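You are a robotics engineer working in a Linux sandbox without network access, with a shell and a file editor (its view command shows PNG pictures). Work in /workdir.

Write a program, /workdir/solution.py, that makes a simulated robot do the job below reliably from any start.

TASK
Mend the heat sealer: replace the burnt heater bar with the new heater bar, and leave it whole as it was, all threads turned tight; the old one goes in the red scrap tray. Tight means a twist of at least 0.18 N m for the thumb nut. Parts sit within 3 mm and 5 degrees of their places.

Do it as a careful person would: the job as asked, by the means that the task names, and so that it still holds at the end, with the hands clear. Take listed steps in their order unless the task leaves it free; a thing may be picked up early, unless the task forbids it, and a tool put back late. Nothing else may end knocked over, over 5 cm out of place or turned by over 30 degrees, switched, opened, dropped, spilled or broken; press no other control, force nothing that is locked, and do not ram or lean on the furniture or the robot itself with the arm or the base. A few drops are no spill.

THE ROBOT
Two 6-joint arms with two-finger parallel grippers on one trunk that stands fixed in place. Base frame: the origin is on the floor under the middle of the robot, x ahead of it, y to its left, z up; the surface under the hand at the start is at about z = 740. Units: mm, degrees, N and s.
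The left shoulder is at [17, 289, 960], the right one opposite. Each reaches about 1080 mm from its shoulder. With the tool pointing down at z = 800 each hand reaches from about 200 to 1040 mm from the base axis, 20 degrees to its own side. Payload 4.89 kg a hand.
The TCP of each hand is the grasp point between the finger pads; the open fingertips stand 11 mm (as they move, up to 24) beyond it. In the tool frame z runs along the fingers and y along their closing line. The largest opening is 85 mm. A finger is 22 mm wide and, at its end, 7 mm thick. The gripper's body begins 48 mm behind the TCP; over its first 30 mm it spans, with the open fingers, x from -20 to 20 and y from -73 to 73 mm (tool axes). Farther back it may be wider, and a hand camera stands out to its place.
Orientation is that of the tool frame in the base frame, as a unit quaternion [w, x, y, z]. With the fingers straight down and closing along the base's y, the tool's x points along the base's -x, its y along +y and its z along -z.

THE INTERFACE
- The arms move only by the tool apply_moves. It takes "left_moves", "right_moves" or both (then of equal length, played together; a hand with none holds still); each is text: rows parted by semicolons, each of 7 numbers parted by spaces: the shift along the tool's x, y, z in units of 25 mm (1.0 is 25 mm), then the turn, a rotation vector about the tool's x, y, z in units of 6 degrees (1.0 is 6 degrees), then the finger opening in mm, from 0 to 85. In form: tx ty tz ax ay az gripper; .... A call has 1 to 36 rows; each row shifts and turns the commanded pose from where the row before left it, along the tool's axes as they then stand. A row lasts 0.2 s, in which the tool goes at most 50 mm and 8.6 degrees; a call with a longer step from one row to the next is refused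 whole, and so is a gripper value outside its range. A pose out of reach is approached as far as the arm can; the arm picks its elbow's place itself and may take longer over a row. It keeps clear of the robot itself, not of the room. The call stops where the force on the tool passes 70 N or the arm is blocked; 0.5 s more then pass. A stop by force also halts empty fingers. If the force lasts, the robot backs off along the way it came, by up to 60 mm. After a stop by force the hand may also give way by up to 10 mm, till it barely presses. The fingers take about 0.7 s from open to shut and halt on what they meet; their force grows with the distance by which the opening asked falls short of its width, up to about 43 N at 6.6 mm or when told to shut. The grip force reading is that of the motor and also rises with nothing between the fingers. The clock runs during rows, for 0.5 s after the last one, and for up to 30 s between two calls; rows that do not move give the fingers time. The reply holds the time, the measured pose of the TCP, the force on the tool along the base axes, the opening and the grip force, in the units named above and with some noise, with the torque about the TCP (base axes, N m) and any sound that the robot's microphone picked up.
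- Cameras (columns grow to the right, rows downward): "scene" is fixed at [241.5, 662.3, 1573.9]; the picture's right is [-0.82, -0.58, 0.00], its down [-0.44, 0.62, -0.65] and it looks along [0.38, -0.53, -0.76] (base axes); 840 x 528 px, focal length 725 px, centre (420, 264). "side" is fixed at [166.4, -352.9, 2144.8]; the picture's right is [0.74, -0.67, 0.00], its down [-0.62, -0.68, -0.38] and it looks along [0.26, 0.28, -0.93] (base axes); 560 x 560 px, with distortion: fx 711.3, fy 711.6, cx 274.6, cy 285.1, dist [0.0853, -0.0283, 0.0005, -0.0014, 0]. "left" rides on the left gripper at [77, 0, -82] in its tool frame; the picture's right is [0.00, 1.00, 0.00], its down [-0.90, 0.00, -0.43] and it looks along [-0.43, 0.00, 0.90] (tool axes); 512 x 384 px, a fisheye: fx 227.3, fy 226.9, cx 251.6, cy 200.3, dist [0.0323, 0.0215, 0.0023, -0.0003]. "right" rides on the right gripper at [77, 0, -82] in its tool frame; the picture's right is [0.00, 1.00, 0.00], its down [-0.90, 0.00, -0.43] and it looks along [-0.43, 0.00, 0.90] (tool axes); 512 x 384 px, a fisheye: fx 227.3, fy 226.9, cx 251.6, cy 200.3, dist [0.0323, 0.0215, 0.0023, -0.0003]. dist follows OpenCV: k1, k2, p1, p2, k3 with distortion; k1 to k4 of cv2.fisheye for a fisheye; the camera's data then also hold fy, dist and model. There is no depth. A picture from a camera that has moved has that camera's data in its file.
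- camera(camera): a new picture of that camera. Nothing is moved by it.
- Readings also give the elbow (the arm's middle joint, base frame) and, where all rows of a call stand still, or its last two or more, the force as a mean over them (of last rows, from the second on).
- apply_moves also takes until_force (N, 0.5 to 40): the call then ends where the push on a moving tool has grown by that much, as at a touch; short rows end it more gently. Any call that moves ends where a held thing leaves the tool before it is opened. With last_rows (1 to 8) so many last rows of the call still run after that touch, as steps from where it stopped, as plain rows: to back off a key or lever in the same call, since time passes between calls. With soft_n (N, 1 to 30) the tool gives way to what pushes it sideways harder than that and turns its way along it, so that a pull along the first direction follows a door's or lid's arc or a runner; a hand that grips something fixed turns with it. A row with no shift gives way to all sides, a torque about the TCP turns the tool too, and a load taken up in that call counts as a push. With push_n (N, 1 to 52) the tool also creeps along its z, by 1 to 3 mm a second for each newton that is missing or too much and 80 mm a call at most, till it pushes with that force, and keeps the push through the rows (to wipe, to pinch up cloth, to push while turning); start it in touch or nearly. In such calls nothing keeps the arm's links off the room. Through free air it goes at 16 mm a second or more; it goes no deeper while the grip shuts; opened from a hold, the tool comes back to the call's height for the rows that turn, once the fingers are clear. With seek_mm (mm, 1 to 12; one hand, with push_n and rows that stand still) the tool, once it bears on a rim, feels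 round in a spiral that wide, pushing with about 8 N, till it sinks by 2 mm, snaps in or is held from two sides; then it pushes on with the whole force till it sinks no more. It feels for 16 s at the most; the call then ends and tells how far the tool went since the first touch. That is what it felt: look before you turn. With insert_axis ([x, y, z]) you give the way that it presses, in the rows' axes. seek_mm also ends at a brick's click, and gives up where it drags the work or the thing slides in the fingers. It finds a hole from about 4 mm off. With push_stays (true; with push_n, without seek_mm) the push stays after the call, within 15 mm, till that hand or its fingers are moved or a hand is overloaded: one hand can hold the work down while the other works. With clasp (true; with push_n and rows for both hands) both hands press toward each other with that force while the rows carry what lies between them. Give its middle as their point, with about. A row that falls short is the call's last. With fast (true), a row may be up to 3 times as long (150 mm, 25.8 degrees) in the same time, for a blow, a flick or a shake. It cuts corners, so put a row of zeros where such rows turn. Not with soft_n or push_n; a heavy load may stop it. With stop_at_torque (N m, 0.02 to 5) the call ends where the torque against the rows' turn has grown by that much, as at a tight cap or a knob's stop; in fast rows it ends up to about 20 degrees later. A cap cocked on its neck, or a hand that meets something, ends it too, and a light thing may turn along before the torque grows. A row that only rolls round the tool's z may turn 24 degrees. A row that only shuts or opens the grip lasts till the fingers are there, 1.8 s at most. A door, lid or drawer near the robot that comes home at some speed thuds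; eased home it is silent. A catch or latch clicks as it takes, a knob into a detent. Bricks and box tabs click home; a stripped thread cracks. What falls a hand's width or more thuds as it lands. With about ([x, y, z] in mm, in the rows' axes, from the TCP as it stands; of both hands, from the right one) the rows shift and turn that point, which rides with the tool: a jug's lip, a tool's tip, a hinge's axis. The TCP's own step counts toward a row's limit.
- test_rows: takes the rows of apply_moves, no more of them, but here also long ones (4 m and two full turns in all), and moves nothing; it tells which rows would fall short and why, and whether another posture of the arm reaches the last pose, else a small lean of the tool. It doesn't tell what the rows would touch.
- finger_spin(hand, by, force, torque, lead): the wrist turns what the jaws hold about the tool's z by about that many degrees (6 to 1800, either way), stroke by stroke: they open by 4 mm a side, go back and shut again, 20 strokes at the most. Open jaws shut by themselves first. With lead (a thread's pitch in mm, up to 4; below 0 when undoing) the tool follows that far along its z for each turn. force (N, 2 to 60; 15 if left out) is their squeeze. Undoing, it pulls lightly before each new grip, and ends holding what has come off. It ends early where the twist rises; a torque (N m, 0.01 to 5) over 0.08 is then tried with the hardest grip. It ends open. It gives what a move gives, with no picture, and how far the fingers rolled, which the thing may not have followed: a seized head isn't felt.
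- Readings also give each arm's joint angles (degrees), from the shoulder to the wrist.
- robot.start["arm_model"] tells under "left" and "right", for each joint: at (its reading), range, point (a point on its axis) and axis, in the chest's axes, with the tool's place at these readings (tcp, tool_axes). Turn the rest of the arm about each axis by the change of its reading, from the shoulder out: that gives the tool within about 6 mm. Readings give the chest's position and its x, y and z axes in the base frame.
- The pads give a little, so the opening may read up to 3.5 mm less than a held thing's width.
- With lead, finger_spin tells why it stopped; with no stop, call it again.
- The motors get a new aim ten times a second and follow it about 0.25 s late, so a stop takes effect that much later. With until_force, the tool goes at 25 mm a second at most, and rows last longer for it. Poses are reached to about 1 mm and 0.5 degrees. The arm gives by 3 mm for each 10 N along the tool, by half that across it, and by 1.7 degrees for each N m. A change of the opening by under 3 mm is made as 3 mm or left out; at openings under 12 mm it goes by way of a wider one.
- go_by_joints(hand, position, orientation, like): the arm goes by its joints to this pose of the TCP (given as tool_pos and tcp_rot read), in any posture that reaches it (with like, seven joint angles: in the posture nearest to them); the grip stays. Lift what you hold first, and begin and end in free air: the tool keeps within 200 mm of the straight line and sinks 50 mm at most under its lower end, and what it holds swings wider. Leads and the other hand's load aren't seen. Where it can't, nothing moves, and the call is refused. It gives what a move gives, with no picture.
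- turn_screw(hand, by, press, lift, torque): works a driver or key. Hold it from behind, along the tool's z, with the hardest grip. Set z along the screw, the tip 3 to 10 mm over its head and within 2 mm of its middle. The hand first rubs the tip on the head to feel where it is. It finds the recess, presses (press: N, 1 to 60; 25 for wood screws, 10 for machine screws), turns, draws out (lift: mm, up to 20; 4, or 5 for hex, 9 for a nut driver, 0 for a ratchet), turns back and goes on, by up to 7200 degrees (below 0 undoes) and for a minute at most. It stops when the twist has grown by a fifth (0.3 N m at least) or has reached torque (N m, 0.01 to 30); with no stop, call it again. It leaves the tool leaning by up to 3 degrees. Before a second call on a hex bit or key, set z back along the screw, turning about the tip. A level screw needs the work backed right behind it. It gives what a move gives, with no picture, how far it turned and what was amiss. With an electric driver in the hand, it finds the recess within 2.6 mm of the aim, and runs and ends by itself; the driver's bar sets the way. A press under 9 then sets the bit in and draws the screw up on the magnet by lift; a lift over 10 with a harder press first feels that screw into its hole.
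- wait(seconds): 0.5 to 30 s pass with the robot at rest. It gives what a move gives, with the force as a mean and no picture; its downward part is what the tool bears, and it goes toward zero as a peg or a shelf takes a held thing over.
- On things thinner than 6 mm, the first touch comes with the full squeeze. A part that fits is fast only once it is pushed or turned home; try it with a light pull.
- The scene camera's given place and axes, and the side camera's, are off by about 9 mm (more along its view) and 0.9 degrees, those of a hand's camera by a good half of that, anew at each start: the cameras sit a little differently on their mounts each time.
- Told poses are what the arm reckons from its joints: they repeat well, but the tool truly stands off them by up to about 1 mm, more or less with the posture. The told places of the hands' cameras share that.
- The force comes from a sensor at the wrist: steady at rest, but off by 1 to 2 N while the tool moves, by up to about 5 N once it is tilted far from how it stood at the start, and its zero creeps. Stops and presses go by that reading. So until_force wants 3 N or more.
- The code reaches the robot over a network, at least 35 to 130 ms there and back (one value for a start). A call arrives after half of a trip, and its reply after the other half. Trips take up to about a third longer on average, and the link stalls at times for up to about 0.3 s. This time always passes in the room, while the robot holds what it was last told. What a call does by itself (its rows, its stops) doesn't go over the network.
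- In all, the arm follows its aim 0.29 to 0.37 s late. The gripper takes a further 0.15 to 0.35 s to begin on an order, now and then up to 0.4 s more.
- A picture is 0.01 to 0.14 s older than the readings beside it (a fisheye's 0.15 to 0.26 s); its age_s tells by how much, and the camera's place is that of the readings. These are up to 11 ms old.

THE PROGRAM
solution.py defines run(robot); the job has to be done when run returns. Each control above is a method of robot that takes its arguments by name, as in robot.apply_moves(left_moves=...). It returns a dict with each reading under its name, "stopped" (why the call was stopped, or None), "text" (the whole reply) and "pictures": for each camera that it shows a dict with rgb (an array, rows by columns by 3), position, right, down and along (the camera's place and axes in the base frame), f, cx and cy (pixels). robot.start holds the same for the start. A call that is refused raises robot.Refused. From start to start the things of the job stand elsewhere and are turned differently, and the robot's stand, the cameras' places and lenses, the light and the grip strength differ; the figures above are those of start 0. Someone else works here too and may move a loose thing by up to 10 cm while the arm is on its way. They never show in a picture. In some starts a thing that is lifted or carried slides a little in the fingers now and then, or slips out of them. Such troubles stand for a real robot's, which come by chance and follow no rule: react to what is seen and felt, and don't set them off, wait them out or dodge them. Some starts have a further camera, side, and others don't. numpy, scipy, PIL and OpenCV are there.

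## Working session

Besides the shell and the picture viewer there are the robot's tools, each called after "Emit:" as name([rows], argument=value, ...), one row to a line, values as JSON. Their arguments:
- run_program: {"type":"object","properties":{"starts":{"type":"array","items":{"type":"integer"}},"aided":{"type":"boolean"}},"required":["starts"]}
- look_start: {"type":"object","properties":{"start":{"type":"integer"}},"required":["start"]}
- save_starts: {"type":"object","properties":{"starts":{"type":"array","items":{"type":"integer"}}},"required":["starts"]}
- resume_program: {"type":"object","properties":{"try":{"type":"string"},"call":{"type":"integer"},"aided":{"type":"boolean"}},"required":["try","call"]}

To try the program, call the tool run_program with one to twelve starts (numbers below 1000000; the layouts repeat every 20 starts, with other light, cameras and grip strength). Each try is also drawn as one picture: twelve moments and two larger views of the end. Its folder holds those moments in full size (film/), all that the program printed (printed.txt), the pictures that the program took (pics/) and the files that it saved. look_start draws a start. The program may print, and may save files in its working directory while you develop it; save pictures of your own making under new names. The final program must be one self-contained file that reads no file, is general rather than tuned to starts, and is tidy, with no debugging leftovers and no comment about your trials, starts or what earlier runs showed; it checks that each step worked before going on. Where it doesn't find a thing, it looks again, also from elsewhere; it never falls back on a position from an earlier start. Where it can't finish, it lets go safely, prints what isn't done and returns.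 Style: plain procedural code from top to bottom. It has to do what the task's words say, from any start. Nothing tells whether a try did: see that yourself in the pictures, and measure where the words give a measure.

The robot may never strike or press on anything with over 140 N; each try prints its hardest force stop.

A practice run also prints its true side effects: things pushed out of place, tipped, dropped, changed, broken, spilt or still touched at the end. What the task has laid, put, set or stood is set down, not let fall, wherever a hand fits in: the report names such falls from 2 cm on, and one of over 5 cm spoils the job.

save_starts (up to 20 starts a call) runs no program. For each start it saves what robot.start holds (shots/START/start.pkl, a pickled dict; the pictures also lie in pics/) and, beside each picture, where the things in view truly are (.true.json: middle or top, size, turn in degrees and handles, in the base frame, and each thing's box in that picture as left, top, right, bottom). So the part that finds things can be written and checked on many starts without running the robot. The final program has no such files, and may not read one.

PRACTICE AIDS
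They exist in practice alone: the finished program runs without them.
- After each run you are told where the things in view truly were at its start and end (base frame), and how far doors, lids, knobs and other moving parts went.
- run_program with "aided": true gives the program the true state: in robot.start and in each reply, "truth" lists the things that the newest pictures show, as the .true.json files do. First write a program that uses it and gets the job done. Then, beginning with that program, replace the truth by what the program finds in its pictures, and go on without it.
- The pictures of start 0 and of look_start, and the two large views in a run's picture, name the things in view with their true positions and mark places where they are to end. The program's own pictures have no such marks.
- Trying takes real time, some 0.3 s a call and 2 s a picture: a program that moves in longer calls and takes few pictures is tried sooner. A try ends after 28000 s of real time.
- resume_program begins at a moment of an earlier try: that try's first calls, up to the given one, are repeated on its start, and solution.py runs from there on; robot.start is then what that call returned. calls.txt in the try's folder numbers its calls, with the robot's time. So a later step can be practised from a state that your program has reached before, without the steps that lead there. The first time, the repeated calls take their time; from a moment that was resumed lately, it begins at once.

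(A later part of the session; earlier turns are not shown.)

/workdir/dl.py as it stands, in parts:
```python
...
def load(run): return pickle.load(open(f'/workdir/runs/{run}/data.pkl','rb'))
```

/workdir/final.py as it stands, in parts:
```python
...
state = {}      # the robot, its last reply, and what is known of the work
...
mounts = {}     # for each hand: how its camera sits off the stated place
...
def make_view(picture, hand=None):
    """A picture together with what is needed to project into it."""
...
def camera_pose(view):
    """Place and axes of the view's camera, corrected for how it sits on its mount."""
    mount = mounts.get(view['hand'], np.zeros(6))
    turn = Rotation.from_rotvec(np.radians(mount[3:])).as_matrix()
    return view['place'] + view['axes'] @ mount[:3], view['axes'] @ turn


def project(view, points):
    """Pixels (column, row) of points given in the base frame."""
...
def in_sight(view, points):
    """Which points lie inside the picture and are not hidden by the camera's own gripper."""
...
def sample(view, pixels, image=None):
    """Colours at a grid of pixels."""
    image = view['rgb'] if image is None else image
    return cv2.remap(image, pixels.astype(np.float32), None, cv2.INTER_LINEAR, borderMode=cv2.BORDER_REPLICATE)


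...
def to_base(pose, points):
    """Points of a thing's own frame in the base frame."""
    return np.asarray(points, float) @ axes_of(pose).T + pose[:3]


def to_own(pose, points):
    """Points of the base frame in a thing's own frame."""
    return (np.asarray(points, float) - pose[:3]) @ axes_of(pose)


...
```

```bash
cd /workdir && sed -n 1,95p runs/013_start1/log.txt | cut -c1-210
```

```text
[0 t0]    spot_sealer (view, (520, 0), 400, 4.00) -> (0.68, [512.  16. 796.   0.   0.])
[0 t0]    spot_sealer (view, (520, 0), 400, 4.00) -> (0.79, [540. -88. 796.   0.   0.])
[0 t0]    spot_sealer (view, (520, 0), 400, 4.00) -> (0.61, [567.53  -6.68 796.    -8.     0.  ])
[0 t0]    spot_sealer (view, (520, 0), 400, 4.00) -> (1.00, [524. -52. 796.   0.   0.])
[0 t0] >> bring_in (right, ([524. -52. 796.   0.   0.], [540. -88. 796.   0.   0.], [512.  16. 796.   0.   0.], [567.53  -6.68 796.    -8.     0.  ]), True)
[1 t5] l n21  [328.7, 559.6, 1059.8] e [-1.3 -0.4 -0.2] yaw-0.0 F [-0.2, 0.1, -0.2] T [-0.01, -0.04, 0.0] w 85.2  
[2 t9] r n14  [513.8, -52.6, 1029.7] e [-0.2 -0.6 -0.3] yaw-0.0 F [-0.3, -0.3, -0.7] T [0.04, -0.05, 0.02] w 85.2  
[3 t9] camera right [('new hea', [596.0, -235.0, 746.0], -63.0, 0), ('jaw cov', [530.0, -50.0, 803.0], -90.0, 0), ('thumb n', [445.0, -50.0, 818.0], -90.0, 0), ('thumb n', [615.0, -50.0, 818.0], -90.0, 0)]
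[3 t9]    spot_sealer (view, [524. -52. 796.   0.   0.], 250) -> (0.99, [532. -50. 796.   0.   0.])
[3 t9]    fit_pose ((view), sealer_shape, [532. -50. 796.   0.   0.], (5, 5, 0.01, 2)) -> ([534.08 -49.38 796.    -0.46   0.  ], 1.00)
[3 t9]    fit_pose ((view), sealer_shape, [532. -50. 796.   0.   0.], (5, 5, 0.01, 2)) -> ([534.08 -49.38 796.    -0.46   0.  ], 1.00)
[4 t11] r n7  [541.7, -49.9, 900.2] e [ 0.6 -0.5  0.2] yaw-0.5 F [-0.1, 0.5, -0.3] T [-0.07, -0.02, 0.03] w 85.2  
[5 t11] camera right [('new hea', [596.0, -235.0, 746.0], -63.0, 0), ('jaw cov', [530.0, -50.0, 803.0], -90.0, 0), ('thumb n', [445.0, -50.0, 818.0], -90.0, 0), ('thumb n', [615.0, -50.0, 818.0], -90.0, 0)]
[6 t15] r n13  [507.7, 26.8, 890.0] e [-0.4  0.1  0. ] yaw79.6 F [0.1, -0.2, -0.1] T [0.04, 0.01, 0.0] w 85.2  
[7 t15] camera right [('new hea', [596.0, -235.0, 746.0], -63.0, 0), ('jaw cov', [530.0, -50.0, 803.0], -90.0, 0), ('thumb n', [445.0, -50.0, 818.0], -90.0, 0), ('thumb n', [615.0, -50.0, 818.0], -90.0, 0)]
[8 t20] r n23  [506.8, -125.0, 890.5] e [-0.  -0.   0.5] yaw-80.3 F [0.1, 0.2, 0.3] T [-0.03, 0.05, 0.0] w 85.2  
[9 t20] camera right [('new hea', [596.0, -235.0, 746.0], -63.0, 0), ('jaw cov', [530.0, -50.0, 803.0], -90.0, 0), ('thumb n', [445.0, -50.0, 818.0], -90.0, 0), ('thumb n', [615.0, -50.0, 818.0], -90.0, 0)]
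[10 t23] r n12  [535.0, -49.5, 867.8] e [ 0.9 -0.1 -0.2] yaw-0.6 F [-0.5, -0.7, -0.8] T [0.08, -0.07, 0.01] w 85.2  
[11 t23] camera right [('new hea', [596.0, -235.0, 746.0], -63.0, 0), ('jaw cov', [530.0, -50.0, 803.0], -90.0, 0), ('thumb n', [445.0, -50.0, 818.0], -90.0, 0), ('thumb n', [615.0, -50.0, 818.0], -90.0, 0)]
[11 t23]    fit_pose ((view, view, view, view), sealer_shape, [534.08 -49.38 796.    -0.46   0.     0.     0.     0.     0.     0.     0.  ], (8, 8, 0.01, 3)) -> ([529.55 -50.06 796.     0.     0.01], 1.00)
[12 t26] r n8  [444.3, -50.5, 872.3] e [-0.3 -0.4 -0.5] yaw-0.2 F [0.1, -0.1, 0.3] T [0.01, 0.01, 0.0] w 85.2  
[13 t28] r n2  [444.3, -50.5, 872.4] e [0.  0.  0.1] yaw-0.2 F [0.3, -0.2, 0.2] T [0.03, 0.06, 0.0] w 0.0  
[14 t34] r n36 {'until_force': 4} [445.0, -50.1, 851.1] e [ 0.7  0.4 22.3] yaw-0.2 F [0.4, 0.5, 0.8] T [-0.06, 0.07, 0.02] w 0.0 stopped in row 25 (right hand): the force on the tool changed by as mu 
[15 t36] r n2  [444.6, -50.4, 871.1] e [-0.4 -0.3  0. ] yaw-0.2 F [-0.1, -0.4, -0.6] T [0.06, 0.0, 0.0] w 39.9  
[15 t36]    fit_pose ((view, view, view, view), sealer_shape, [529.55 -50.06 796.29   0.     0.01   0.     0.     0.     0.     0.     0.  ], (8, 8, 0.01, 3)) -> ([529.55 -50.06 796.29   0.01   0.01], 1.00)
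[15 t36]    bring_in  -> None
[15 t36] >> remove_nut (right, 0)
[16 t40] r n16  [550.4, -250.3, 1015.9] e [ 0.8 -0.2 -0.4] yaw0.5 F [-0.4, 0.5, 0.0] T [-0.08, -0.03, 0.0] w 39.9  
[17 t40] camera right [('new hea', [596.0, -235.0, 746.0], -63.0, 0), ('jaw cov', [530.0, -50.0, 803.0], -90.0, 0), ('thumb n', [445.0, -50.0, 818.0], -90.0, 0), ('thumb n', [615.0, -50.0, 818.0], -90.0, 0)]
[17 t40]    free_places (right, thumb nut) -> ([ 529.56 -178.06  740.29], [ 469.56 -182.06  740.3 ], [ 589.55 -170.05  740.28])
[18 t43] r n15  [529.3, -50.0, 868.1] e [-0.3  0.1 -0.2] yaw-0.2 F [-0.2, -0.2, 0.3] T [0.03, -0.03, 0.01] w 39.9  
[19 t43] camera right [('new hea', [596.0, -235.0, 746.0], -63.0, 0), ('jaw cov', [530.0, -50.0, 803.0], -90.0, 0), ('thumb n', [445.0, -50.0, 818.0], -90.0, 0), ('thumb n', [615.0, -50.0, 818.0], -90.0, 0)]
[19 t43]    fit_pose ((view), sealer_shape, [529.55 -50.06 796.29   0.01   0.01], (5, 5, 0.01, 2)) -> ([529.66 -50.1  796.29  -0.06   0.01], 1.00)
[20 t48] r n18  [444.8, -49.9, 865.5] e [0.1 0.1 0.2] yaw-100.2 F [-0.2, -0.4, 0.0] T [0.05, -0.01, 0.0] w 39.9  
[21 t50] r n4  [444.9, -50.0, 865.5] e [0.2 0.  0.2] yaw-100.2 F [-0.1, 0.0, -0.1] T [0.0, 0.0, 0.0] w 36.0  
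[22 t51] r n3  [444.8, -50.0, 861.2] e [ 0.1  0.  -0.1] yaw-100.2 F [-0.6, -0.3, -0.4] T [0.04, -0.08, 0.0] w 36.0  
[23 t54] r n8 {'until_force': 6} [444.8, -49.9, 836.9] e [ 0.1  0.1 -0.4] yaw-99.7 F [-0.1, -0.3, 0.4] T [0.04, 0.0, 0.02] w 36.0  
[24 t55] r n2  [445.0, -49.9, 837.1] e [ 0.3  0.1 -0.2] yaw-99.7 F [1.4, -0.5, 0.9] T [-0.03, -0.02, 0.01] w 25.5  
[25 t58] r n13  [444.9, -49.6, 837.4] e [ 0.2  0.4 -0.4] yaw100.0 F [-0.4, 0.1, 0.1] T [-0.02, -0.06, 0.03] w 25.5  
[26 t60] r n4  [444.9, -49.6, 837.4] e [ 0.2  0.4 -2.9] yaw100.0 F [-0.1, 0.4, -6.9] T [-0.01, -0.06, 0.02] w 25.5  
[27 t64] r n12  [445.1, -49.4, 837.7] e [ 0.5  0.6 -0.1] yaw-99.8 F [0.0, 0.3, -0.3] T [-0.04, 0.03, 0.01] w 35.1  
[28 t65] r n2  [444.1, -50.0, 837.7] e [-0.5  0.  -0.1] yaw-99.8 F [-0.2, 0.3, -0.3] T [-0.04, 0.0, 0.01] w 35.1  
[29 t66] r n2  [445.0, -50.1, 837.9] e [ 0.5 -0.1  0.2] yaw-99.8 F [3.1, -0.5, 0.1] T [-0.02, 0.01, -0.03] w 26.1  
[30 t70] r n13  [444.9, -49.2, 838.2] e [0.4 0.8 0. ] yaw100.6 F [2.9, 1.2, 0.0] T [0.04, -0.07, -0.03] w 26.1  
[31 t72] r n4  [444.9, -49.2, 838.2] e [ 0.4  0.8 -2.5] yaw100.6 F [4.3, 2.3, -4.6] T [0.03, -0.07, -0.03] w 26.1  
[32 t75] r n12  [445.0, -49.7, 838.0] e [ 0.1  0.3 -0.2] yaw-100.0 F [-0.4, -0.6, -0.4] T [0.08, -0.04, 0.02] w 35.7  
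[33 t76] r n2  [445.0, -49.7, 837.9] e [ 0.1  0.3 -0.3] yaw-99.9 F [-0.7, -0.6, -0.5] T [0.09, -0.1, 0.02] w 35.7  
[34 t78] r n2  [445.0, -49.6, 838.0] e [ 0.1  0.3 -0.1] yaw-99.9 F [-0.8, -0.2, -0.7] T [0.0, -0.13, 0.04] w 25.5  
[35 t81] r n13  [444.9, -49.4, 838.5] e [-0.   0.5 -0.1] yaw99.8 F [-0.4, -0.2, -0.3] T [0.02, 0.0, 0.02] w 25.5  
[36 t83] r n4  [444.9, -49.4, 838.5] e [-0.   0.5 -2.6] yaw99.8 F [0.3, 0.5, -6.5] T [0.02, 0.0, 0.02] w 25.5  
[37 t86] r n12  [444.9, -49.5, 838.2] e [ 0.   0.5 -0.4] yaw-100.2 F [-0.2, -0.1, -0.6] T [0.02, -0.03, -0.01] w 35.1  
[38 t88] r n2  [444.9, -49.5, 838.2] e [ 0.   0.5 -0.4] yaw-100.1 F [0.0, 0.1, -0.7] T [-0.02, -0.01, -0.01] w 35.1  
[39 t89] r n2  [444.9, -49.5, 838.3] e [ 0.   0.3 -0.2] yaw-100.1 F [0.0, -0.9, -0.8] T [0.03, -0.07, 0.02] w 25.5  
[40 t92] r n13  [444.9, -49.5, 838.7] e [ 0.   0.3 -0.3] yaw99.8 F [-1.1, -0.3, 0.3] T [0.02, -0.16, -0.01] w 25.5  
[41 t94] r n4  [444.9, -49.5, 838.7] e [ 0.   0.3 -2.8] yaw99.8 F [-0.3, 0.6, -7.0] T [0.04, -0.06, 0.0] w 25.5  
[42 t98] r n12  [444.9, -50.0, 839.3] e [ 0.1 -0.   0.2] yaw-100.2 F [-0.4, 0.1, -0.2] T [-0.03, -0.04, -0.01] w 35.1  
[43 t99] r n2  [444.9, -50.0, 839.3] e [ 0.1 -0.   0.2] yaw-100.1 F [-0.1, 0.0, -0.2] T [-0.02, 0.01, -0.01] w 35.1  
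[44 t100] r n2  [445.0, -50.1, 839.4] e [ 0.2 -0.1  0.2] yaw-100.1 F [0.0, -0.5, 0.3] T [0.07, -0.08, -0.04] w 26.1  
[45 t104] r n13  [444.9, -49.4, 839.8] e [0.1 0.6 0.2] yaw100.4 F [2.5, 3.8, -0.8] T [0.15, 0.14, -0.03] w 26.1  
[46 t105] r n4  [444.9, -49.4, 839.8] e [ 0.1  0.6 -2.3] yaw100.4 F [0.9, 3.4, -4.7] T [0.1, 0.0, -0.01] w 26.1  
[47 t109] r n12  [444.8, -50.2, 839.3] e [-0.2 -0.4 -0.2] yaw-100.0 F [-0.2, -0.1, 0.0] T [0.02, -0.04, 0.0] w 35.7  
[48 t110] r n2  [444.8, -50.2, 839.4] e [-0.2 -0.4 -0.1] yaw-99.8 F [0.0, 0.1, 0.1] T [-0.01, 0.0, 0.0] w 35.7  
[49 t112] r n2  [444.7, -50.2, 839.5] e [-0.2 -0.3  0. ] yaw-99.8 F [1.0, 1.3, -0.3] T [-0.1, 0.05, -0.01] w 25.5  
[50 t115] r n13  [445.1, -49.7, 840.1] e [0.2 0.2 0.2] yaw100.1 F [-0.8, -1.2, -0.1] T [0.15, -0.11, 0.01] w 25.5  
[51 t117] r n4  [445.1, -49.7, 840.1] e [ 0.2  0.2 -2.3] yaw100.1 F [-0.6, -0.7, -5.3] T [0.11, -0.15, -0.01] w 25.5  
[52 t120] r n12  [445.1, -49.6, 839.9] e [ 0.2  0.3 -0.1] yaw-100.0 F [0.0, -0.1, -0.3] T [0.01, 0.02, 0.01] w 35.1  
[53 t122] r n2  [445.1, -49.6, 840.0] e [0.2 0.3 0. ] yaw-100.0 F [0.4, -0.3, -0.4] T [0.03, 0.07, 0.01] w 35.1  
[54 t123] r n2  [445.1, -49.7, 840.0] e [0.1 0.1 0. ] yaw-100.0 F [0.4, -0.3, -0.1] T [0.08, 0.0, 0.02] w 25.5  
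[55 t126] r n13  [445.2, -50.1, 840.4] e [ 0.2 -0.3 -0. ] yaw99.8 F [0.0, 0.0, -0.1] T [-0.03, -0.08, 0.0] w 25.5  
[56 t128] r n4  [445.3, -50.1, 840.4] e [ 0.3 -0.3 -2.5] yaw99.8 F [0.4, 0.8, -7.2] T [-0.06, 0.01, -0.01] w 25.5  
[57 t132] r n12  [445.4, -50.2, 840.2] e [ 0.5 -0.3 -0.2] yaw-100.0 F [-0.7, -0.3, 0.3] T [0.04, -0.09, 0.0] w 35.1  
[58 t133] r n2  [445.3, -50.2, 840.2] e [ 0.4 -0.3 -0.2] yaw-99.8 F [-0.7, -0.3, 0.0] T [0.05, -0.09, 0.01] w 35.1  
[59 t134] r n2  [445.1, -50.2, 840.3] e [ 0.1 -0.2 -0.1] yaw-99.8 F [-0.5, -0.2, 0.0] T [0.04, -0.03, -0.03] w 26.1  
[60 t138] r n13  [444.9, -49.6, 840.3] e [-0.1  0.4 -0.5] yaw100.1 F [0.0, 0.1, 0.1] T [-0.02, 0.03, 0.02] w 26.1  
[61 t139] r n4  [444.9, -49.6, 840.3] e [-0.1  0.4 -3. ] yaw100.1 F [0.6, 0.4, -9.7] T [0.03, 0.03, 0.02] w 26.1  
[62 t143] r n12  [444.5, -49.9, 840.7] e [-0.4 -0.  -0.2] yaw-100.0 F [-0.5, 0.5, -0.7] T [-0.07, -0.06, 0.0] w 35.7  
[63 t144] r n2  [444.6, -49.9, 840.8] e [-0.3 -0.  -0.1] yaw-100.0 F [-0.2, 0.6, -0.7] T [-0.09, -0.03, -0.01] w 35.7  
[64 t146] r n2  [445.0, -50.0, 841.2] e [ 0.2 -0.1  0.4] yaw-100.4 F [1.3, -0.6, 0.7] T [0.05, -0.05, -0.01] w 25.5  
[65 t149] r n13  [445.0, -49.9, 841.6] e [ 0.2 -0.   0.3] yaw99.7 F [0.1, -0.2, -0.2] T [0.02, -0.01, 0.0] w 25.5  
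[66 t151] r n4  [445.0, -49.9, 841.6] e [ 0.2 -0.  -2.2] yaw99.7 F [0.2, 0.2, -6.5] T [0.01, -0.03, -0.01] w 25.5  
[67 t154] r n12  [445.1, -49.7, 841.3] e [ 0.2  0.2 -0. ] yaw-100.1 F [-0.4, -0.5, -0.1] T [0.08, -0.04, 0.0] w 35.1  
[68 t156] r n2  [445.1, -49.7, 841.3] e [ 0.2  0.2 -0. ] yaw-100.0 F [-0.4, -0.7, -0.1] T [0.11, -0.04, -0.01] w 35.1  
[69 t157] r n2  [445.1, -49.7, 841.4] e [0.1 0.1 0.1] yaw-100.0 F [-0.2, -0.6, 0.3] T [0.09, -0.01, -0.01] w 25.5  
[70 t161] r n13  [445.3, -50.0, 841.8] e [ 0.3 -0.2  0. ] yaw100.0 F [-0.1, -0.2, 0.8] T [0.01, -0.01, 0.0] w 25.5  
[71 t162] r n4  [445.3, -50.0, 841.8] e [ 0.3 -0.2 -2.5] yaw99.9 F [-0.4, 0.0, -5.7] T [0.04, -0.08, -0.02] w 25.5  
[72 t166] r n12  [444.8, -50.1, 841.8] e [-0.1 -0.2  0. ] yaw-100.0 F [-0.5, -0.5, 0.0] T [0.06, -0.05, -0.01] w 35.1  
[73 t167] r n2  [444.8, -50.2, 841.7] e [-0.1 -0.3 -0.1] yaw-100.0 F [-0.3, -0.5, 0.3] T [0.06, -0.03, -0.01] w 35.1  
[74 t169] r n2  [445.1, -50.2, 841.8] e [ 0.2 -0.2  0.1] yaw-100.1 F [1.4, -0.6, 0.0] T [0.04, -0.08, 0.0] w 26.1  
[75 t172] r n13  [444.9, -49.8, 842.2] e [0.  0.2 0. ] yaw99.7 F [-0.2, -0.1, 0.2] T [0.0, -0.01, 0.0] w 26.1  
[76 t174] r n4  [444.8, -49.8, 844.3] e [-0.1  0.2 -0.4] yaw99.7 F [-0.1, 0.6, 0.3] T [-0.08, -0.01, -0.02] w 26.1  
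[77 t176] r n8 {'until_force': 4} [444.6, -49.7, 856.1] e [-0.3  0.3 -0.6] yaw99.7 F [-0.2, -0.6, -1.4] T [0.08, -0.02, -0.01] w 26.1  
[78 t180] r n18  [529.8, -50.3, 868.4] e [ 0.1 -0.2  0.1] yaw0.2 F [-0.4, 0.9, -0.5] T [-0.13, -0.06, -0.01] w 26.1  
[79 t180] camera right [('new hea', [596.0, -235.0, 746.0], -63.0, 0), ('jaw cov', [530.0, -50.0, 803.0], -90.0, 0), ('thumb n', [530.0, -51.0, 849.0], -150.0, 0), ('thumb n', [615.0, -50.0, 818.0], -90.0, 0)]
[79 t180]    fit_pose ((view), sealer_shape, [529.66 -50.1  796.29  -0.06   0.01], (5, 5, 0.01, 2)) -> ([529.58 -50.19 796.3   -0.05   0.02], 1.00)
[79 t180] >> lay_aside (right, ([ 529.56 -178.06  740.29], [ 469.56 -182.06  740.3 ], [ 589.55 -170.05  740.28]))
```

```bash
cd /workdir && n=$(grep -n ">> remove_cover" runs/013_start1/log.txt | cut -d: -f1); sed -n "$n,+150p" runs/013_start1/log.txt | grep -v "camera" | cut -c1-200
```

```text
[153 t347] >> remove_cover (right)
[154 t351] r n15  [550.7, -249.4, 1015.8] e [ 0.9  0.6 -0.5] yaw0.1 F [-0.5, 0.2, -0.2] T [-0.05, -0.05, -0.01] w 34.5  
[155 t351]    free_places (right, cover) -> ([ 529.63 -349.95  740.3 ], [ 465.63 -349.9   740.32], [ 497.59 -401.92  740.31])
[156 t352] r n2  [550.7, -249.4, 1015.8] e [0. 0. 0.] yaw0.1 F [-0.6, 0.1, -0.3] T [-0.02, -0.08, -0.01] w 34.5  
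[157 t356] r n15  [529.8, -50.2, 868.0] e [-0.1 -0.3 -0.3] yaw-0.5 F [-0.2, 0.3, 0.8] T [-0.05, -0.03, -0.01] w 34.5  
[158 t356]    fit_pose ((view), sealer_shape, [529.87 -49.95 796.3   -0.04   0.02], (5, 5, 0.01, 2)) -> ([529.43 -50.26 796.3   -0.05   0.02], 1.00)
[159 t358] r n4  [530.1, -50.4, 850.6] e [ 0.7 -0.1 -0.2] yaw0.0 F [-0.7, 0.6, 0.1] T [-0.07, -0.1, 0.0] w 34.5  
[160 t359] r n3  [529.7, -50.3, 846.7] e [ 0.3 -0.  -0.1] yaw0.0 F [-0.2, 0.1, 0.8] T [-0.03, -0.01, 0.01] w 34.5  
[161 t362] r n8 {'until_force': 6} [529.7, -50.3, 823.1] e [ 0.2 -0.   0.3] yaw0.0 F [-0.5, 0.2, 0.1] T [-0.04, -0.06, 0.0] w 34.5  
[162 t363] r n2  [529.7, -50.3, 823.0] e [ 0.2 -0.   0.2] yaw-0.0 F [-0.6, 0.0, 0.4] T [-0.01, -0.05, -0.01] w 22.8  
[163 t366] r n10 {'until_force': 12} [529.6, -50.2, 853.0] e [0.1 0.1 0.2] yaw-0.0 F [-0.4, 0.1, -0.6] T [-0.02, -0.06, -0.02] w 22.8  
[163 t366] >> lay_aside (right, ([ 529.63 -349.95  740.3 ], [ 465.63 -349.9   740.32], [ 497.59 -401.92  740.31]))
[164 t372] r n25  [530.0, -349.2, 797.1] e [0.4 0.7 0.3] yaw-0.0 F [-0.4, 0.1, -0.3] T [-0.01, -0.06, 0.0] w 22.8  
[165 t374] r n6 {'until_force': 6} [530.6, -349.5, 773.9] e [ 0.6 -0.3  0.1] yaw-0.0 F [-0.6, 0.4, -0.4] T [-0.05, -0.08, 0.01] w 22.8  
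[166 t376] r n8 {'until_force': 5} [529.9, -350.2, 766.3] e [-0.1 -1.   4.5] yaw0.0 F [0.5, -0.1, 0.7] T [0.03, 0.12, -0.01] w 22.8 stopped in row 8 (right hand): the force on the tool changed by as m
[166 t376]    set_down (right, [ 529.63 -349.95  740.3 ], -0.05) -> -0.50
[167 t378] r n2  [529.7, -350.2, 766.3] e [-0.2  0.   0. ] yaw-0.0 F [-0.2, -0.3, -0.3] T [0.03, -0.02, 0.0] w 32.1  
[168 t379] r n4  [529.6, -350.3, 801.0] e [-0.3 -0.1 -0.3] yaw-0.0 F [-0.7, -0.3, -0.3] T [0.05, -0.09, -0.03] w 32.1  
[168 t379]    lay_aside  -> [ 529.63 -349.95  740.3 ]
[168 t379]    remove_cover  -> [ 529.63 -349.95  740.3 ]
[168 t379] >> bring_in (left, ([529.43 -50.26 796.3   -0.05   0.02]), False)
[169 t384] r n19  [330.8, -559.1, 1061.2] e [0.8 0.9 1.2] yaw-0.0 F [-0.7, -0.6, -0.2] T [0.08, -0.1, 0.0] w 32.1  
[170 t390] l n25  [520.5, -50.0, 1031.1] e [1.1 0.3 0.8] yaw-0.0 F [-0.6, 0.3, 0.4] T [-0.05, -0.08, 0.01] w 85.2  
[171 t390]    spot_sealer (view, [529.43 -50.26 796.3   -0.05   0.02], 250) -> (1.00, [531.43 -50.26 796.3    0.     0.  ])
[171 t390]    fit_pose ((view), sealer_shape, [531.43 -50.26 796.3    0.     0.  ], (5, 5, 0.01, 2)) -> ([534.49 -51.11 796.3   -0.5   -0.  ], 1.00)
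[171 t390]    fit_pose ((view), sealer_shape, [531.43 -50.26 796.3    0.     0.  ], (5, 5, 0.01, 2)) -> ([534.49 -51.11 796.3   -0.5   -0.  ], 1.00)
[172 t392] l n7  [541.7, -51.1, 900.0] e [ 0.2  0.1 -0.3] yaw-0.5 F [-0.4, -0.7, 0.4] T [0.08, -0.05, 0.02] w 85.2  
[174 t395] l n12  [508.3, 25.0, 890.3] e [-0.2  0.  -0. ] yaw79.6 F [0.1, -0.6, 0.1] T [0.09, 0.02, 0.0] w 85.2  
[176 t401] l n23  [507.3, -126.4, 890.5] e [0.1 0.3 0.2] yaw-80.3 F [-0.5, -0.2, 0.3] T [0.03, -0.05, -0.01] w 85.2  
[178 t404] l n12  [534.6, -51.5, 869.1] e [ 0.1 -0.4  0.8] yaw-0.6 F [-0.6, -0.7, 0.0] T [0.1, -0.1, -0.01] w 85.2  
[179 t404]    fit_pose ((view, view, view, view), sealer_shape, [534.49 -51.11 796.3   -0.5   -0.     0.     0.     0.     0.     0.     0.  ], (8, 8, 0.01, 3)) -> ([530.2  -50.73 796.3    0.17   0.  
[179 t404]    bring_in  -> None
[179 t404] >> scrap_bar (left)
[180 t408] l n15  [530.3, 199.0, 967.4] e [ 0.8 -0.9  1.1] yaw-0.2 F [-0.3, -0.7, 0.0] T [0.11, -0.04, -0.02] w 85.2  
[181 t408]    spot_tray (view, [529.53 199.94 966.3 ], 250) -> True
[182 t410] l n2  [530.3, 199.0, 967.4] e [0. 0. 0.] yaw-0.2 F [0.1, -0.5, 0.2] T [0.07, 0.02, -0.01] w 26.1  
[183 t414] l n15  [530.8, -49.7, 867.3] e [ 0.6  1.  -1. ] yaw0.3 F [0.1, -0.7, 0.5] T [0.08, 0.02, 0.01] w 26.1  
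[184 t414]    fit_pose ((view), sealer_shape, [530.2  -50.73 796.3    0.17   0.  ], (5, 5, 0.01, 2)) -> ([530.1  -50.9  796.3    0.15   0.  ], 1.00)
[185 t416] l n4  [530.7, -51.2, 850.2] e [ 0.6 -0.3 -0.6] yaw0.3 F [-0.1, -1.0, 1.0] T [0.14, 0.0, 0.01] w 26.1  
[186 t417] l n3  [530.7, -51.1, 846.7] e [ 0.6 -0.2 -0.1] yaw0.3 F [-0.5, -0.6, 0.7] T [0.07, -0.06, 0.01] w 26.1  
[187 t419] l n8 {'until_force': 6} [530.4, -51.0, 823.3] e [ 0.1 -0.   0.5] yaw0.3 F [0.0, -0.4, 0.4] T [0.04, 0.01, 0.01] w 26.1  
[188 t421] l n2  [530.4, -51.0, 823.2] e [ 0.1 -0.   0.4] yaw0.3 F [-0.2, 0.0, 0.2] T [0.02, 0.0, 0.02] w 15.9  
[189 t424] l n10 {'until_force': 12} [530.3, -51.0, 852.5] e [ 0.  -0.  -0.3] yaw0.3 F [-0.7, -0.3, -0.7] T [0.05, -0.09, -0.03] w 15.9  
[190 t429] l n23  [545.8, 208.1, 801.0] e [ 1.  -0.3  0.2] yaw-2.2 F [-0.1, -0.6, -0.4] T [0.08, -0.01, 0.0] w 15.9  
[191 t431] l n6 {'until_force': 6} [545.5, 207.9, 777.4] e [-0.3 -0.2 -0.4] yaw-2.3 F [-0.7, -0.2, 0.0] T [0.03, -0.08, 0.02] w 15.9  
[192 t433] l n8 {'until_force': 5} [545.8, 207.9, 771.1] e [ 0.  -0.2  5.3] yaw-2.3 F [0.0, -0.5, 1.0] T [0.05, -0.07, 0.02] w 15.9 stopped in row 7 (left hand): the force on the tool changed by as mu
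[192 t433]    set_down (left, [544.83 208.42 744.3 ], -2.00) -> 0.30
[193 t435] l n2  [545.7, 207.9, 771.1] e [-0.1  0.   0. ] yaw-2.3 F [0.0, -0.7, 0.9] T [0.09, 0.0, 0.02] w 24.9  
[194 t436] l n4  [545.5, 207.9, 805.9] e [-0.3  0.  -0.2] yaw-2.3 F [-1.0, -0.5, -0.5] T [0.05, -0.12, -0.02] w 24.9  
[194 t436]    scrap_bar  -> None
[194 t436] >> bring_in (right, ([530.1  -50.9  796.3    0.15   0.  ]), False)
[195 t442] l n24  [328.4, 560.2, 1058.8] e [-1.6  0.2 -1.2] yaw-0.2 F [-0.4, -0.2, 0.0] T [0.02, -0.04, -0.01] w 24.9  
[196 t447] r n22  [520.7, -50.7, 1030.6] e [0.6 0.2 0.3] yaw-0.0 F [0.0, -0.5, -0.2] T [0.06, 0.01, -0.01] w 32.1  
[197 t447]    spot_sealer (view, [530.1  -50.9  796.3    0.15   0.  ], 250) -> (1.00, [526.1 -52.9 796.3   0.    0. ])
[197 t447]    fit_pose ((view), sealer_shape, [526.1 -52.9 796.3   0.    0. ], (5, 5, 0.01, 2)) -> ([529.52 -50.28 796.3    0.01   0.  ], 1.00)
[197 t447]    fit_pose ((view), sealer_shape, [526.1 -52.9 796.3   0.    0. ], (5, 5, 0.01, 2)) -> ([529.52 -50.28 796.3    0.01   0.  ], 1.00)
[197 t447]    bring_in  -> None
[197 t447] >> fit_strip (right, new bar, None)
[198 t450] r n11  [549.2, -251.3, 1016.8] e [-0.4 -1.   0.5] yaw-0.0 F [0.0, -0.7, -0.2] T [0.09, 0.01, -0.01] w 32.1  
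[199 t450]    free_places (right, new bar) -> ([ 529.59 -430.28  740.3 ], [ 469.59 -430.29  740.3 ], [ 505.61 -486.28  740.3 ])
[199 t450] >> pick_up (right, new bar, None)
[200 t452] r n6  [550.0, -250.8, 1016.2] e [ 0.4 -0.5 -0.1] yaw-0.0 F [-0.7, 0.4, -0.3] T [-0.06, -0.09, -0.01] w 32.1  
[201 t452]    fit_pose ((view), new_bar_shape, [ 589.71 -236.55  752.3    27.      0.  ], (5, 5, 0.01, 3)) -> ([ 596.16 -235.42  752.3    26.67    0.  ], 1.00)
[201 t452]    spot_part (view, new bar, [ 549.56 -250.27 1016.3 ], 280) -> [ 596.16 -235.42  752.3    26.67    0.  ]
[201 t452]    plan_grip (new bar, [ 596.16 -235.42  752.3    26.67    0.  ]) -> ([ 596.16 -235.42  766.8 ], 26.67, True)
[202 t454] r n2  [550.0, -250.8, 1016.2] e [ 0.2 -0.3 -0.1] yaw-0.0 F [-0.6, 0.3, -0.4] T [-0.05, -0.06, -0.01] w 44.7  
[203 t458] r n14  [596.1, -235.7, 831.9] e [-0.1 -0.3  0.1] yaw26.7 F [0.1, -0.5, 0.1] T [0.06, 0.02, -0.02] w 44.7  
[204 t458]    fit_pose ((view), new_bar_shape, [ 596.16 -235.42  752.3    27.      0.  ], (5, 5, 0.01, 3)) -> ([ 596.35 -235.2   752.3    26.58    0.  ], 1.00)
[204 t458]    spot_part (view, new bar, [ 596.16 -235.42  752.3    26.67    0.  ], 120) -> [ 596.35 -235.2   752.3    26.58    0.  ]
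[204 t458]    plan_grip (new bar, [ 596.35 -235.2   752.3    26.58    0.  ]) -> ([ 596.35 -235.2   766.8 ], 26.58, True)
[205 t460] r n5  [596.6, -235.4, 794.7] e [ 0.2 -0.2 -0.1] yaw26.7 F [-0.1, -0.2, -0.9] T [0.03, -0.01, -0.01] w 26.1  
[206 t462] r n3  [596.6, -235.5, 790.6] e [ 0.2 -0.3 -0.2] yaw26.7 F [0.0, -0.2, -0.1] T [0.01, 0.01, -0.01] w 26.1  
[207 t464] r n8 {'until_force': 6} [595.9, -235.1, 767.1] e [-0.5  0.2  0.3] yaw26.7 F [-0.4, 0.2, 0.3] T [-0.03, -0.05, -0.01] w 26.1  
[208 t466] r n2  [595.9, -235.1, 767.1] e [-0.5  0.2  0.3] yaw26.7 F [-0.3, 0.2, 0.1] T [-0.02, -0.03, -0.01] w 15.9  
[208 t466]    pick_up  -> None
[208 t466] >> seat_strip (right, new bar)
[209 t471] r n24  [529.5, -49.9, 867.5] e [-0.   0.4 -0.8] yaw-0.1 F [-0.2, -0.2, -1.0] T [0.03, -0.02, -0.02] w 15.9  
[210 t471]    fit_pose ((view), sealer_shape, [529.52 -50.28 796.3    0.01   0.  ], (5, 5, 0.01, 2)) -> ([529.77 -50.29 796.3   -0.06   0.  ], 1.00)
[210 t471]    fit_pose ((view), new_bar_shape, [529.5  -49.9  853.    -0.11   0.  ], (4, 2, 4, 1)) -> ([530.57 -50.33 853.26  -0.19  -0.29], 0.88)
[210 t471]    held_pose (view, new bar) -> [530.57 -50.33 853.26  -0.19  -0.29]
[210 t471] >> slide_on (right, [528.77 -49.86 822.55], [[-1.   -0.   -0.01]
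 [-0.    1.   -0.  ]
 [ 0.01 -0.   -1.  ]], 28.00)
[211 t473] r n3  [529.2, -49.7, 852.7] e [0.4 0.2 0.1] yaw-0.1 F [-0.8, -0.5, -0.4] T [0.07, -0.09, -0.01] w 15.9  
[212 t474] r n3  [529.2, -49.7, 851.6] e [0.4 0.2 0. ] yaw-0.1 F [-0.6, -0.3, -0.4] T [0.05, -0.06, 0.01] w 15.9  
[213 t476] r n3  [529.2, -49.6, 850.3] e [ 0.4  0.3 -0.3] yaw-0.1 F [-0.2, 0.2, 0.2] T [-0.03, -0.02, 0.01] w 15.9  
[214 t484] r n36 {'until_force': 4} [528.8, -49.7, 825.5] e [-0.1  0.1  5.9] yaw-0.1 F [0.0, 0.3, -0.3] T [-0.05, 0.02, 0.0] w 15.9  
[215 t486] r n9 {'until_force': 4} [528.8, -49.7, 822.8] e [-0.1  0.1  3.2] yaw-0.1 F [0.5, 0.1, 0.5] T [-0.01, -0.03, -0.02] w 15.9 stopped in row 8 (right hand): the force on the tool changed by as 
[215 t486]    slide_on  -> True
[216 t487] r n2  [528.8, -49.7, 822.8] e [0. 0. 0.] yaw-0.1 F [0.9, 0.1, 0.2] T [-0.03, 0.14, -0.02] w 24.9  
[217 t489] r n4  [528.2, -49.7, 858.1] e [-0.6  0.   0.3] yaw-0.1 F [-0.3, -0.5, -0.5] T [0.08, -0.04, -0.04] w 24.9  
[217 t489]    seat_strip  -> None
[218 t490] r n2  [528.2, -49.6, 858.0] e [ 0.   0.1 -0.1] yaw0.3 F [-0.6, -0.5, -0.7] T [0.07, -0.08, -0.04] w 44.7  
[219 t492] r n6  [530.4, -51.1, 868.2] e [ 0.6 -0.8 -0.1] yaw0.5 F [0.1, -0.5, -0.6] T [0.05, 0.02, -0.03] w 44.7  
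[220 t492]    fit_pose ((view), sealer_shape, [529.77 -50.29 796.3   -0.06   0.  ], (5, 5, 0.01, 2)) -> ([529.93 -49.94 796.3   -0.02   0.  ], 1.00)
[220 t492]    fit_pose ((view), new_bar_shape, [529.77 -50.29 808.3   -0.06   0.  ], (3, 3, 4, 1)) -> ([529.87 -49.84 809.41  -0.09   0.58], 0.88)
[220 t492]    is_seated (right, new bar) -> True
[220 t492]    fit_strip  -> None
[220 t492] >> fit_strip (right, cover, [ 529.63 -349.95  740.3 ])
[221 t496] r n15  [549.8, -250.2, 1014.9] e [-0.1 -0.3 -1.4] yaw-0.1 F [-0.1, -0.2, -0.2] T [0.0, 0.0, 0.0] w 44.7  
[222 t496]    free_places (right, cover) -> ([ 529.85 -257.94  740.3 ], [ 469.85 -257.92  740.31], [ 529.79 -429.94  740.3 ])
[222 t496] >> pick_up (right, cover, [ 529.63 -349.95  740.3 ])
[223 t499] r n10  [530.2, -350.7, 927.2] e [ 0.6 -0.8  0.9] yaw-0.1 F [0.0, 0.1, -0.2] T [-0.01, 0.01, -0.01] w 44.7  
[224 t499]    fit_pose ((view), cover_shape, [ 529.64 -349.95  754.3     0.      0.  ], (5, 5, 0.01, 3)) -> ([ 530.51 -350.47  754.3     0.04    0.  ], 0.20)
[224 t499]    spot_part (view, cover, [ 529.64 -349.95  926.3 ], 130) -> None
[225 t502] r n10  [549.1, -249.6, 1016.3] e [-0.8  0.3 -0. ] yaw0.3 F [0.0, -0.1, -0.3] T [0.01, -0.01, -0.01] w 44.7  
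[226 t502]    fit_pose ((view), cover_shape, [ 531.87 -351.95  754.3     0.      0.  ], (5, 5, 0.01, 3)) -> ([ 530.76 -350.45  754.3    -0.46    0.  ], 0.20)
[226 t502]    spot_part (view, cover, [ 549.87 -249.95 1016.3 ], 280) -> None
[227 t506] r n11  [550.0, -50.2, 1015.6] e [ 0.1 -0.3 -0.7] yaw-0.2 F [0.3, -0.1, 0.1] T [0.01, 0.04, -0.02] w 44.7  
[228 t506]    fit_pose ((view), cover_shape, [ 454.6  -264.25  754.3    87.      0.  ], (5, 5, 0.01, 3)) -> ([ 442.28 -265.9   754.3    95.52   -0.  ], 0.05)
[228 t506]    spot_part (view, cover, [ 549.94  -49.95 1016.3 ], 280) -> None
[229 t509] r n10  [550.6, 120.2, 1015.7] e [ 0.6  0.1 -0.6] yaw-0.2 F [-0.2, -0.2, -0.1] T [0.02, -0.03, -0.01] w 44.7  
[230 t509]    fit_pose ((view), cover_shape, [ 536.77 -145.27  754.3    24.      0.  ], (5, 5, 0.01, 3)) -> ([ 530.03 -146.1   754.3    21.53   -0.  ], 0.09)
[230 t509]    spot_part (view, cover, [ 550.    120.05 1016.3 ], 280) -> None
[231 t514] r n22  [661.7, -298.9, 1016.7] e [1.8 1.1 0.4] yaw0.3 F [0.3, 0.2, 0.8] T [-0.05, 0.05, -0.01] w 44.7  
[232 t514]    fit_pose ((view), cover_shape, [ 530.86 -350.99  754.3     0.      0.  ], (5, 5, 0.01, 3)) -> ([ 529.6 -350.2  754.3   -0.    -0. ], 0.25)
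[232 t514]    spot_part (view, cover, [ 659.86 -299.99 1016.3 ], 280) -> None
[233 t518] r n13  [439.4, -349.3, 1015.4] e [-0.4  0.6 -0.9] yaw-0.1 F [-0.6, 0.2, -0.1] T [-0.03, -0.08, -0.01] w 44.7  
[234 t518]    fit_pose ((view), cover_shape, [ 529.84 -349.91  754.3     0.      0.  ], (5, 5, 0.01, 3)) -> ([ 530.5  -350.39  754.3     0.22    0.  ], 0.20)
[234 t518]    spot_part (view, cover, [ 439.84 -349.91 1016.31], 280) -> None
[235 t521] r n12  [420.2, -130.3, 1016.8] e [ 0.3 -0.4  0.5] yaw-0.2 F [-0.4, -0.3, -0.5] T [0.04, -0.05, -0.01] w 44.7  
[236 t521]    fit_pose ((view), cover_shape, [ 527.19 -135.35  754.3    33.      0.  ], (5, 5, 0.01, 3)) -> ([ 533.7  -115.45  754.3    29.95    0.  ], 0.07)
[236 t521]    spot_part (view, cover, [ 419.92 -129.9  1016.31], 280) -> None
[237 t525] r n12  [418.8, 79.9, 1015.4] e [-1.2 -0.2 -0.9] yaw0.3 F [-0.4, 0.2, 0.0] T [-0.04, -0.04, 0.0] w 44.7  
[238 t525]    fit_pose ((view), cover_shape, [ 360.59 -153.25  754.3    45.      0.  ], (5, 5, 0.01, 3)) -> ([ 356.41 -147.73  754.3    47.48   -0.  ], 0.02)
[238 t525]    spot_part (view, cover, [ 419.99   80.1  1016.31], 280) -> None
[239 t530] r n21  [568.2, -450.4, 1015.9] e [-1.6 -0.4 -0.4] yaw-0.1 F [-0.1, 0.0, 0.2] T [-0.02, -0.01, 0.0] w 44.7  
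```

```bash
cd /workdir && cat > vl.py <<'E'
import pickle,numpy as np,cv2
import final as F
from PIL import Image
np.set_printoptions(precision=2,suppress=True,linewidth=190)
_c={}
def views(run):
    if run not in _c: _c[run]={v['call']:v for v in pickle.load(open(f'/workdir/runs/{run}/views.pkl','rb'))}
    return _c[run]
def get(run,call):
    d=views(run)[call]; p=dict(d['pic']); p['rgb']=cv2.imdecode(p['rgb'],1)
    F.state['reply']=d['read']; F.state['sealer']=d['sealer'].copy(); F.mounts.clear(); F.mounts.update(d['mounts'])
    v=F.make_view(p,d['hand']); v['truth']=d['truth']; return v
def tr(v,name): return [t for t in v['truth'] or [] if t['name'].startswith(name) and 'centre' in t]
def rect(v,pose,xr,yr,st=.25):
    g=np.stack(np.broadcast_arrays(np.arange(*xr,st)[None],np.arange(*yr,st)[:,None],0.),-1)
    return F.sample(v,F.project(v,F.to_base(np.array(pose,float),g)))
def save(im,f='tmp/a.png'): Image.fromarray(np.clip(im,0,255).astype(np.uint8)).save(f)
def overlay(v,pose,shape,sc=3,col=(255,0,0),im=None):
    if im is None: im=cv2.resize(v['rgb'],None,fx=sc,fy=sc,interpolation=cv2.INTER_CUBIC).clip(0,255).astype(np.uint8)
    sh=shape(F.to_own(pose,F.camera_pose(v)[0])); P=F.to_base(pose,sh[:,:3])
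    for p,s in zip(F.project(v,P),F.in_sight(v,P)): cv2.circle(im,tuple(((p+.5)*sc-.5).round().astype(int).tolist()),1,col if s else (0,255,255),-1)
    return im
E
python3 - <<'E'
from vl import *
ims=[]
for run in('013_start1','013_start0','013_start18','013_start12'):
  for c,d in views(run).items():
    v=get(run,c); t=tr(v,'jaw')
    if not t or v['hand']!='right':continue
    t=t[0]['centre']
    if np.hypot(*(v['tool_place'][:2]-t[:2]))<5 and v['tool_place'][2]<950 and not any(i[0]==(run,t[2]) for i in ims):
        im=rect(v,[t[0],t[1],t[2]+7,0,0],(-115,115),(-20,20),.2)
        ims.append(((run,t[2]),im)); print(run,c,t)
        if run=='013_start1':
            print(im[:,250:450].mean(1)[25:65:2].round().astype(int).T); print(im[80:120].mean(0)[70:260:6].round().astype(int).T)
save(np.vstack([i[1] for i in ims]))
E
```

```text
013_start1 19 [530.0, -50.0, 803.0]
[[ 32  31  30  29  27  27  29  38  60  87 113 127 129 119 104  90  83  81  81  82]
 [ 41  40  39  38  36  34  34  40  59  82 106 118 117 104  87  71  62  59  59  59]
 [ 59  58  56  54  51  48  45  48  62  82 102 111 108  92  72  53  42  37  36  35]]
[[101  55  72  75  75  75  75  75  75  74  64  62 110 128  99  63  71  66  64  63  60  58  58  57  61 151 187 167  90  71  74  75]
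 [104  54  67  69  69  68  69  69  68  68  56  52  98 118  89  54  64  60  58  57  54  53  52  52  55 141 174 153  73  50  52  53]
 [120  60  63  64  64  64  64  64  64  64  50  32  57  69  53  39  57  56  55  54  51  50  49  49  51 134 166 143  58  29  29  30]]
013_start1 224 [530.0, -350.0, 747.0]
[[ 77  74  71  68  75  81  90 104 117 127 129 132 128 120 113 105  97  89  88  86]
 [ 63  60  58  56  62  69  78  92 105 114 115 117 112 103  94  86  76  68  66  64]
 [ 48  46  44  43  51  58  67  81  94 103 104 105  99  88  78  67  57  47  44  41]]
[[122 118 113 129 185 228 236 234 232 230 216 175 121  88  86 110 158 202 222 223 221 219 218 216 214 212 212 202 161 104  83  86]
 [100  97  93 112 170 215 223 221 219 216 203 164 112  79  77 101 147 190 209 210 207 206 205 203 200 199 198 187 145  84  60  61]
 [ 77  75  74  96 157 204 213 211 209 207 194 156 105  73  70  94 139 180 198 199 196 195 194 192 190 188 187 176 132  66  37  36]]
013_start0 11 [530.0, -100.0, 803.0]
013_start0 224 [539.0, -401.0, 747.0]
013_start18 19 [530.0, -100.0, 803.0]
013_start18 230 [487.0, -408.0, 747.0]
013_start12 59 [580.0, -50.0, 803.0]
013_start12 370 [581.0, -257.0, 747.0]
```

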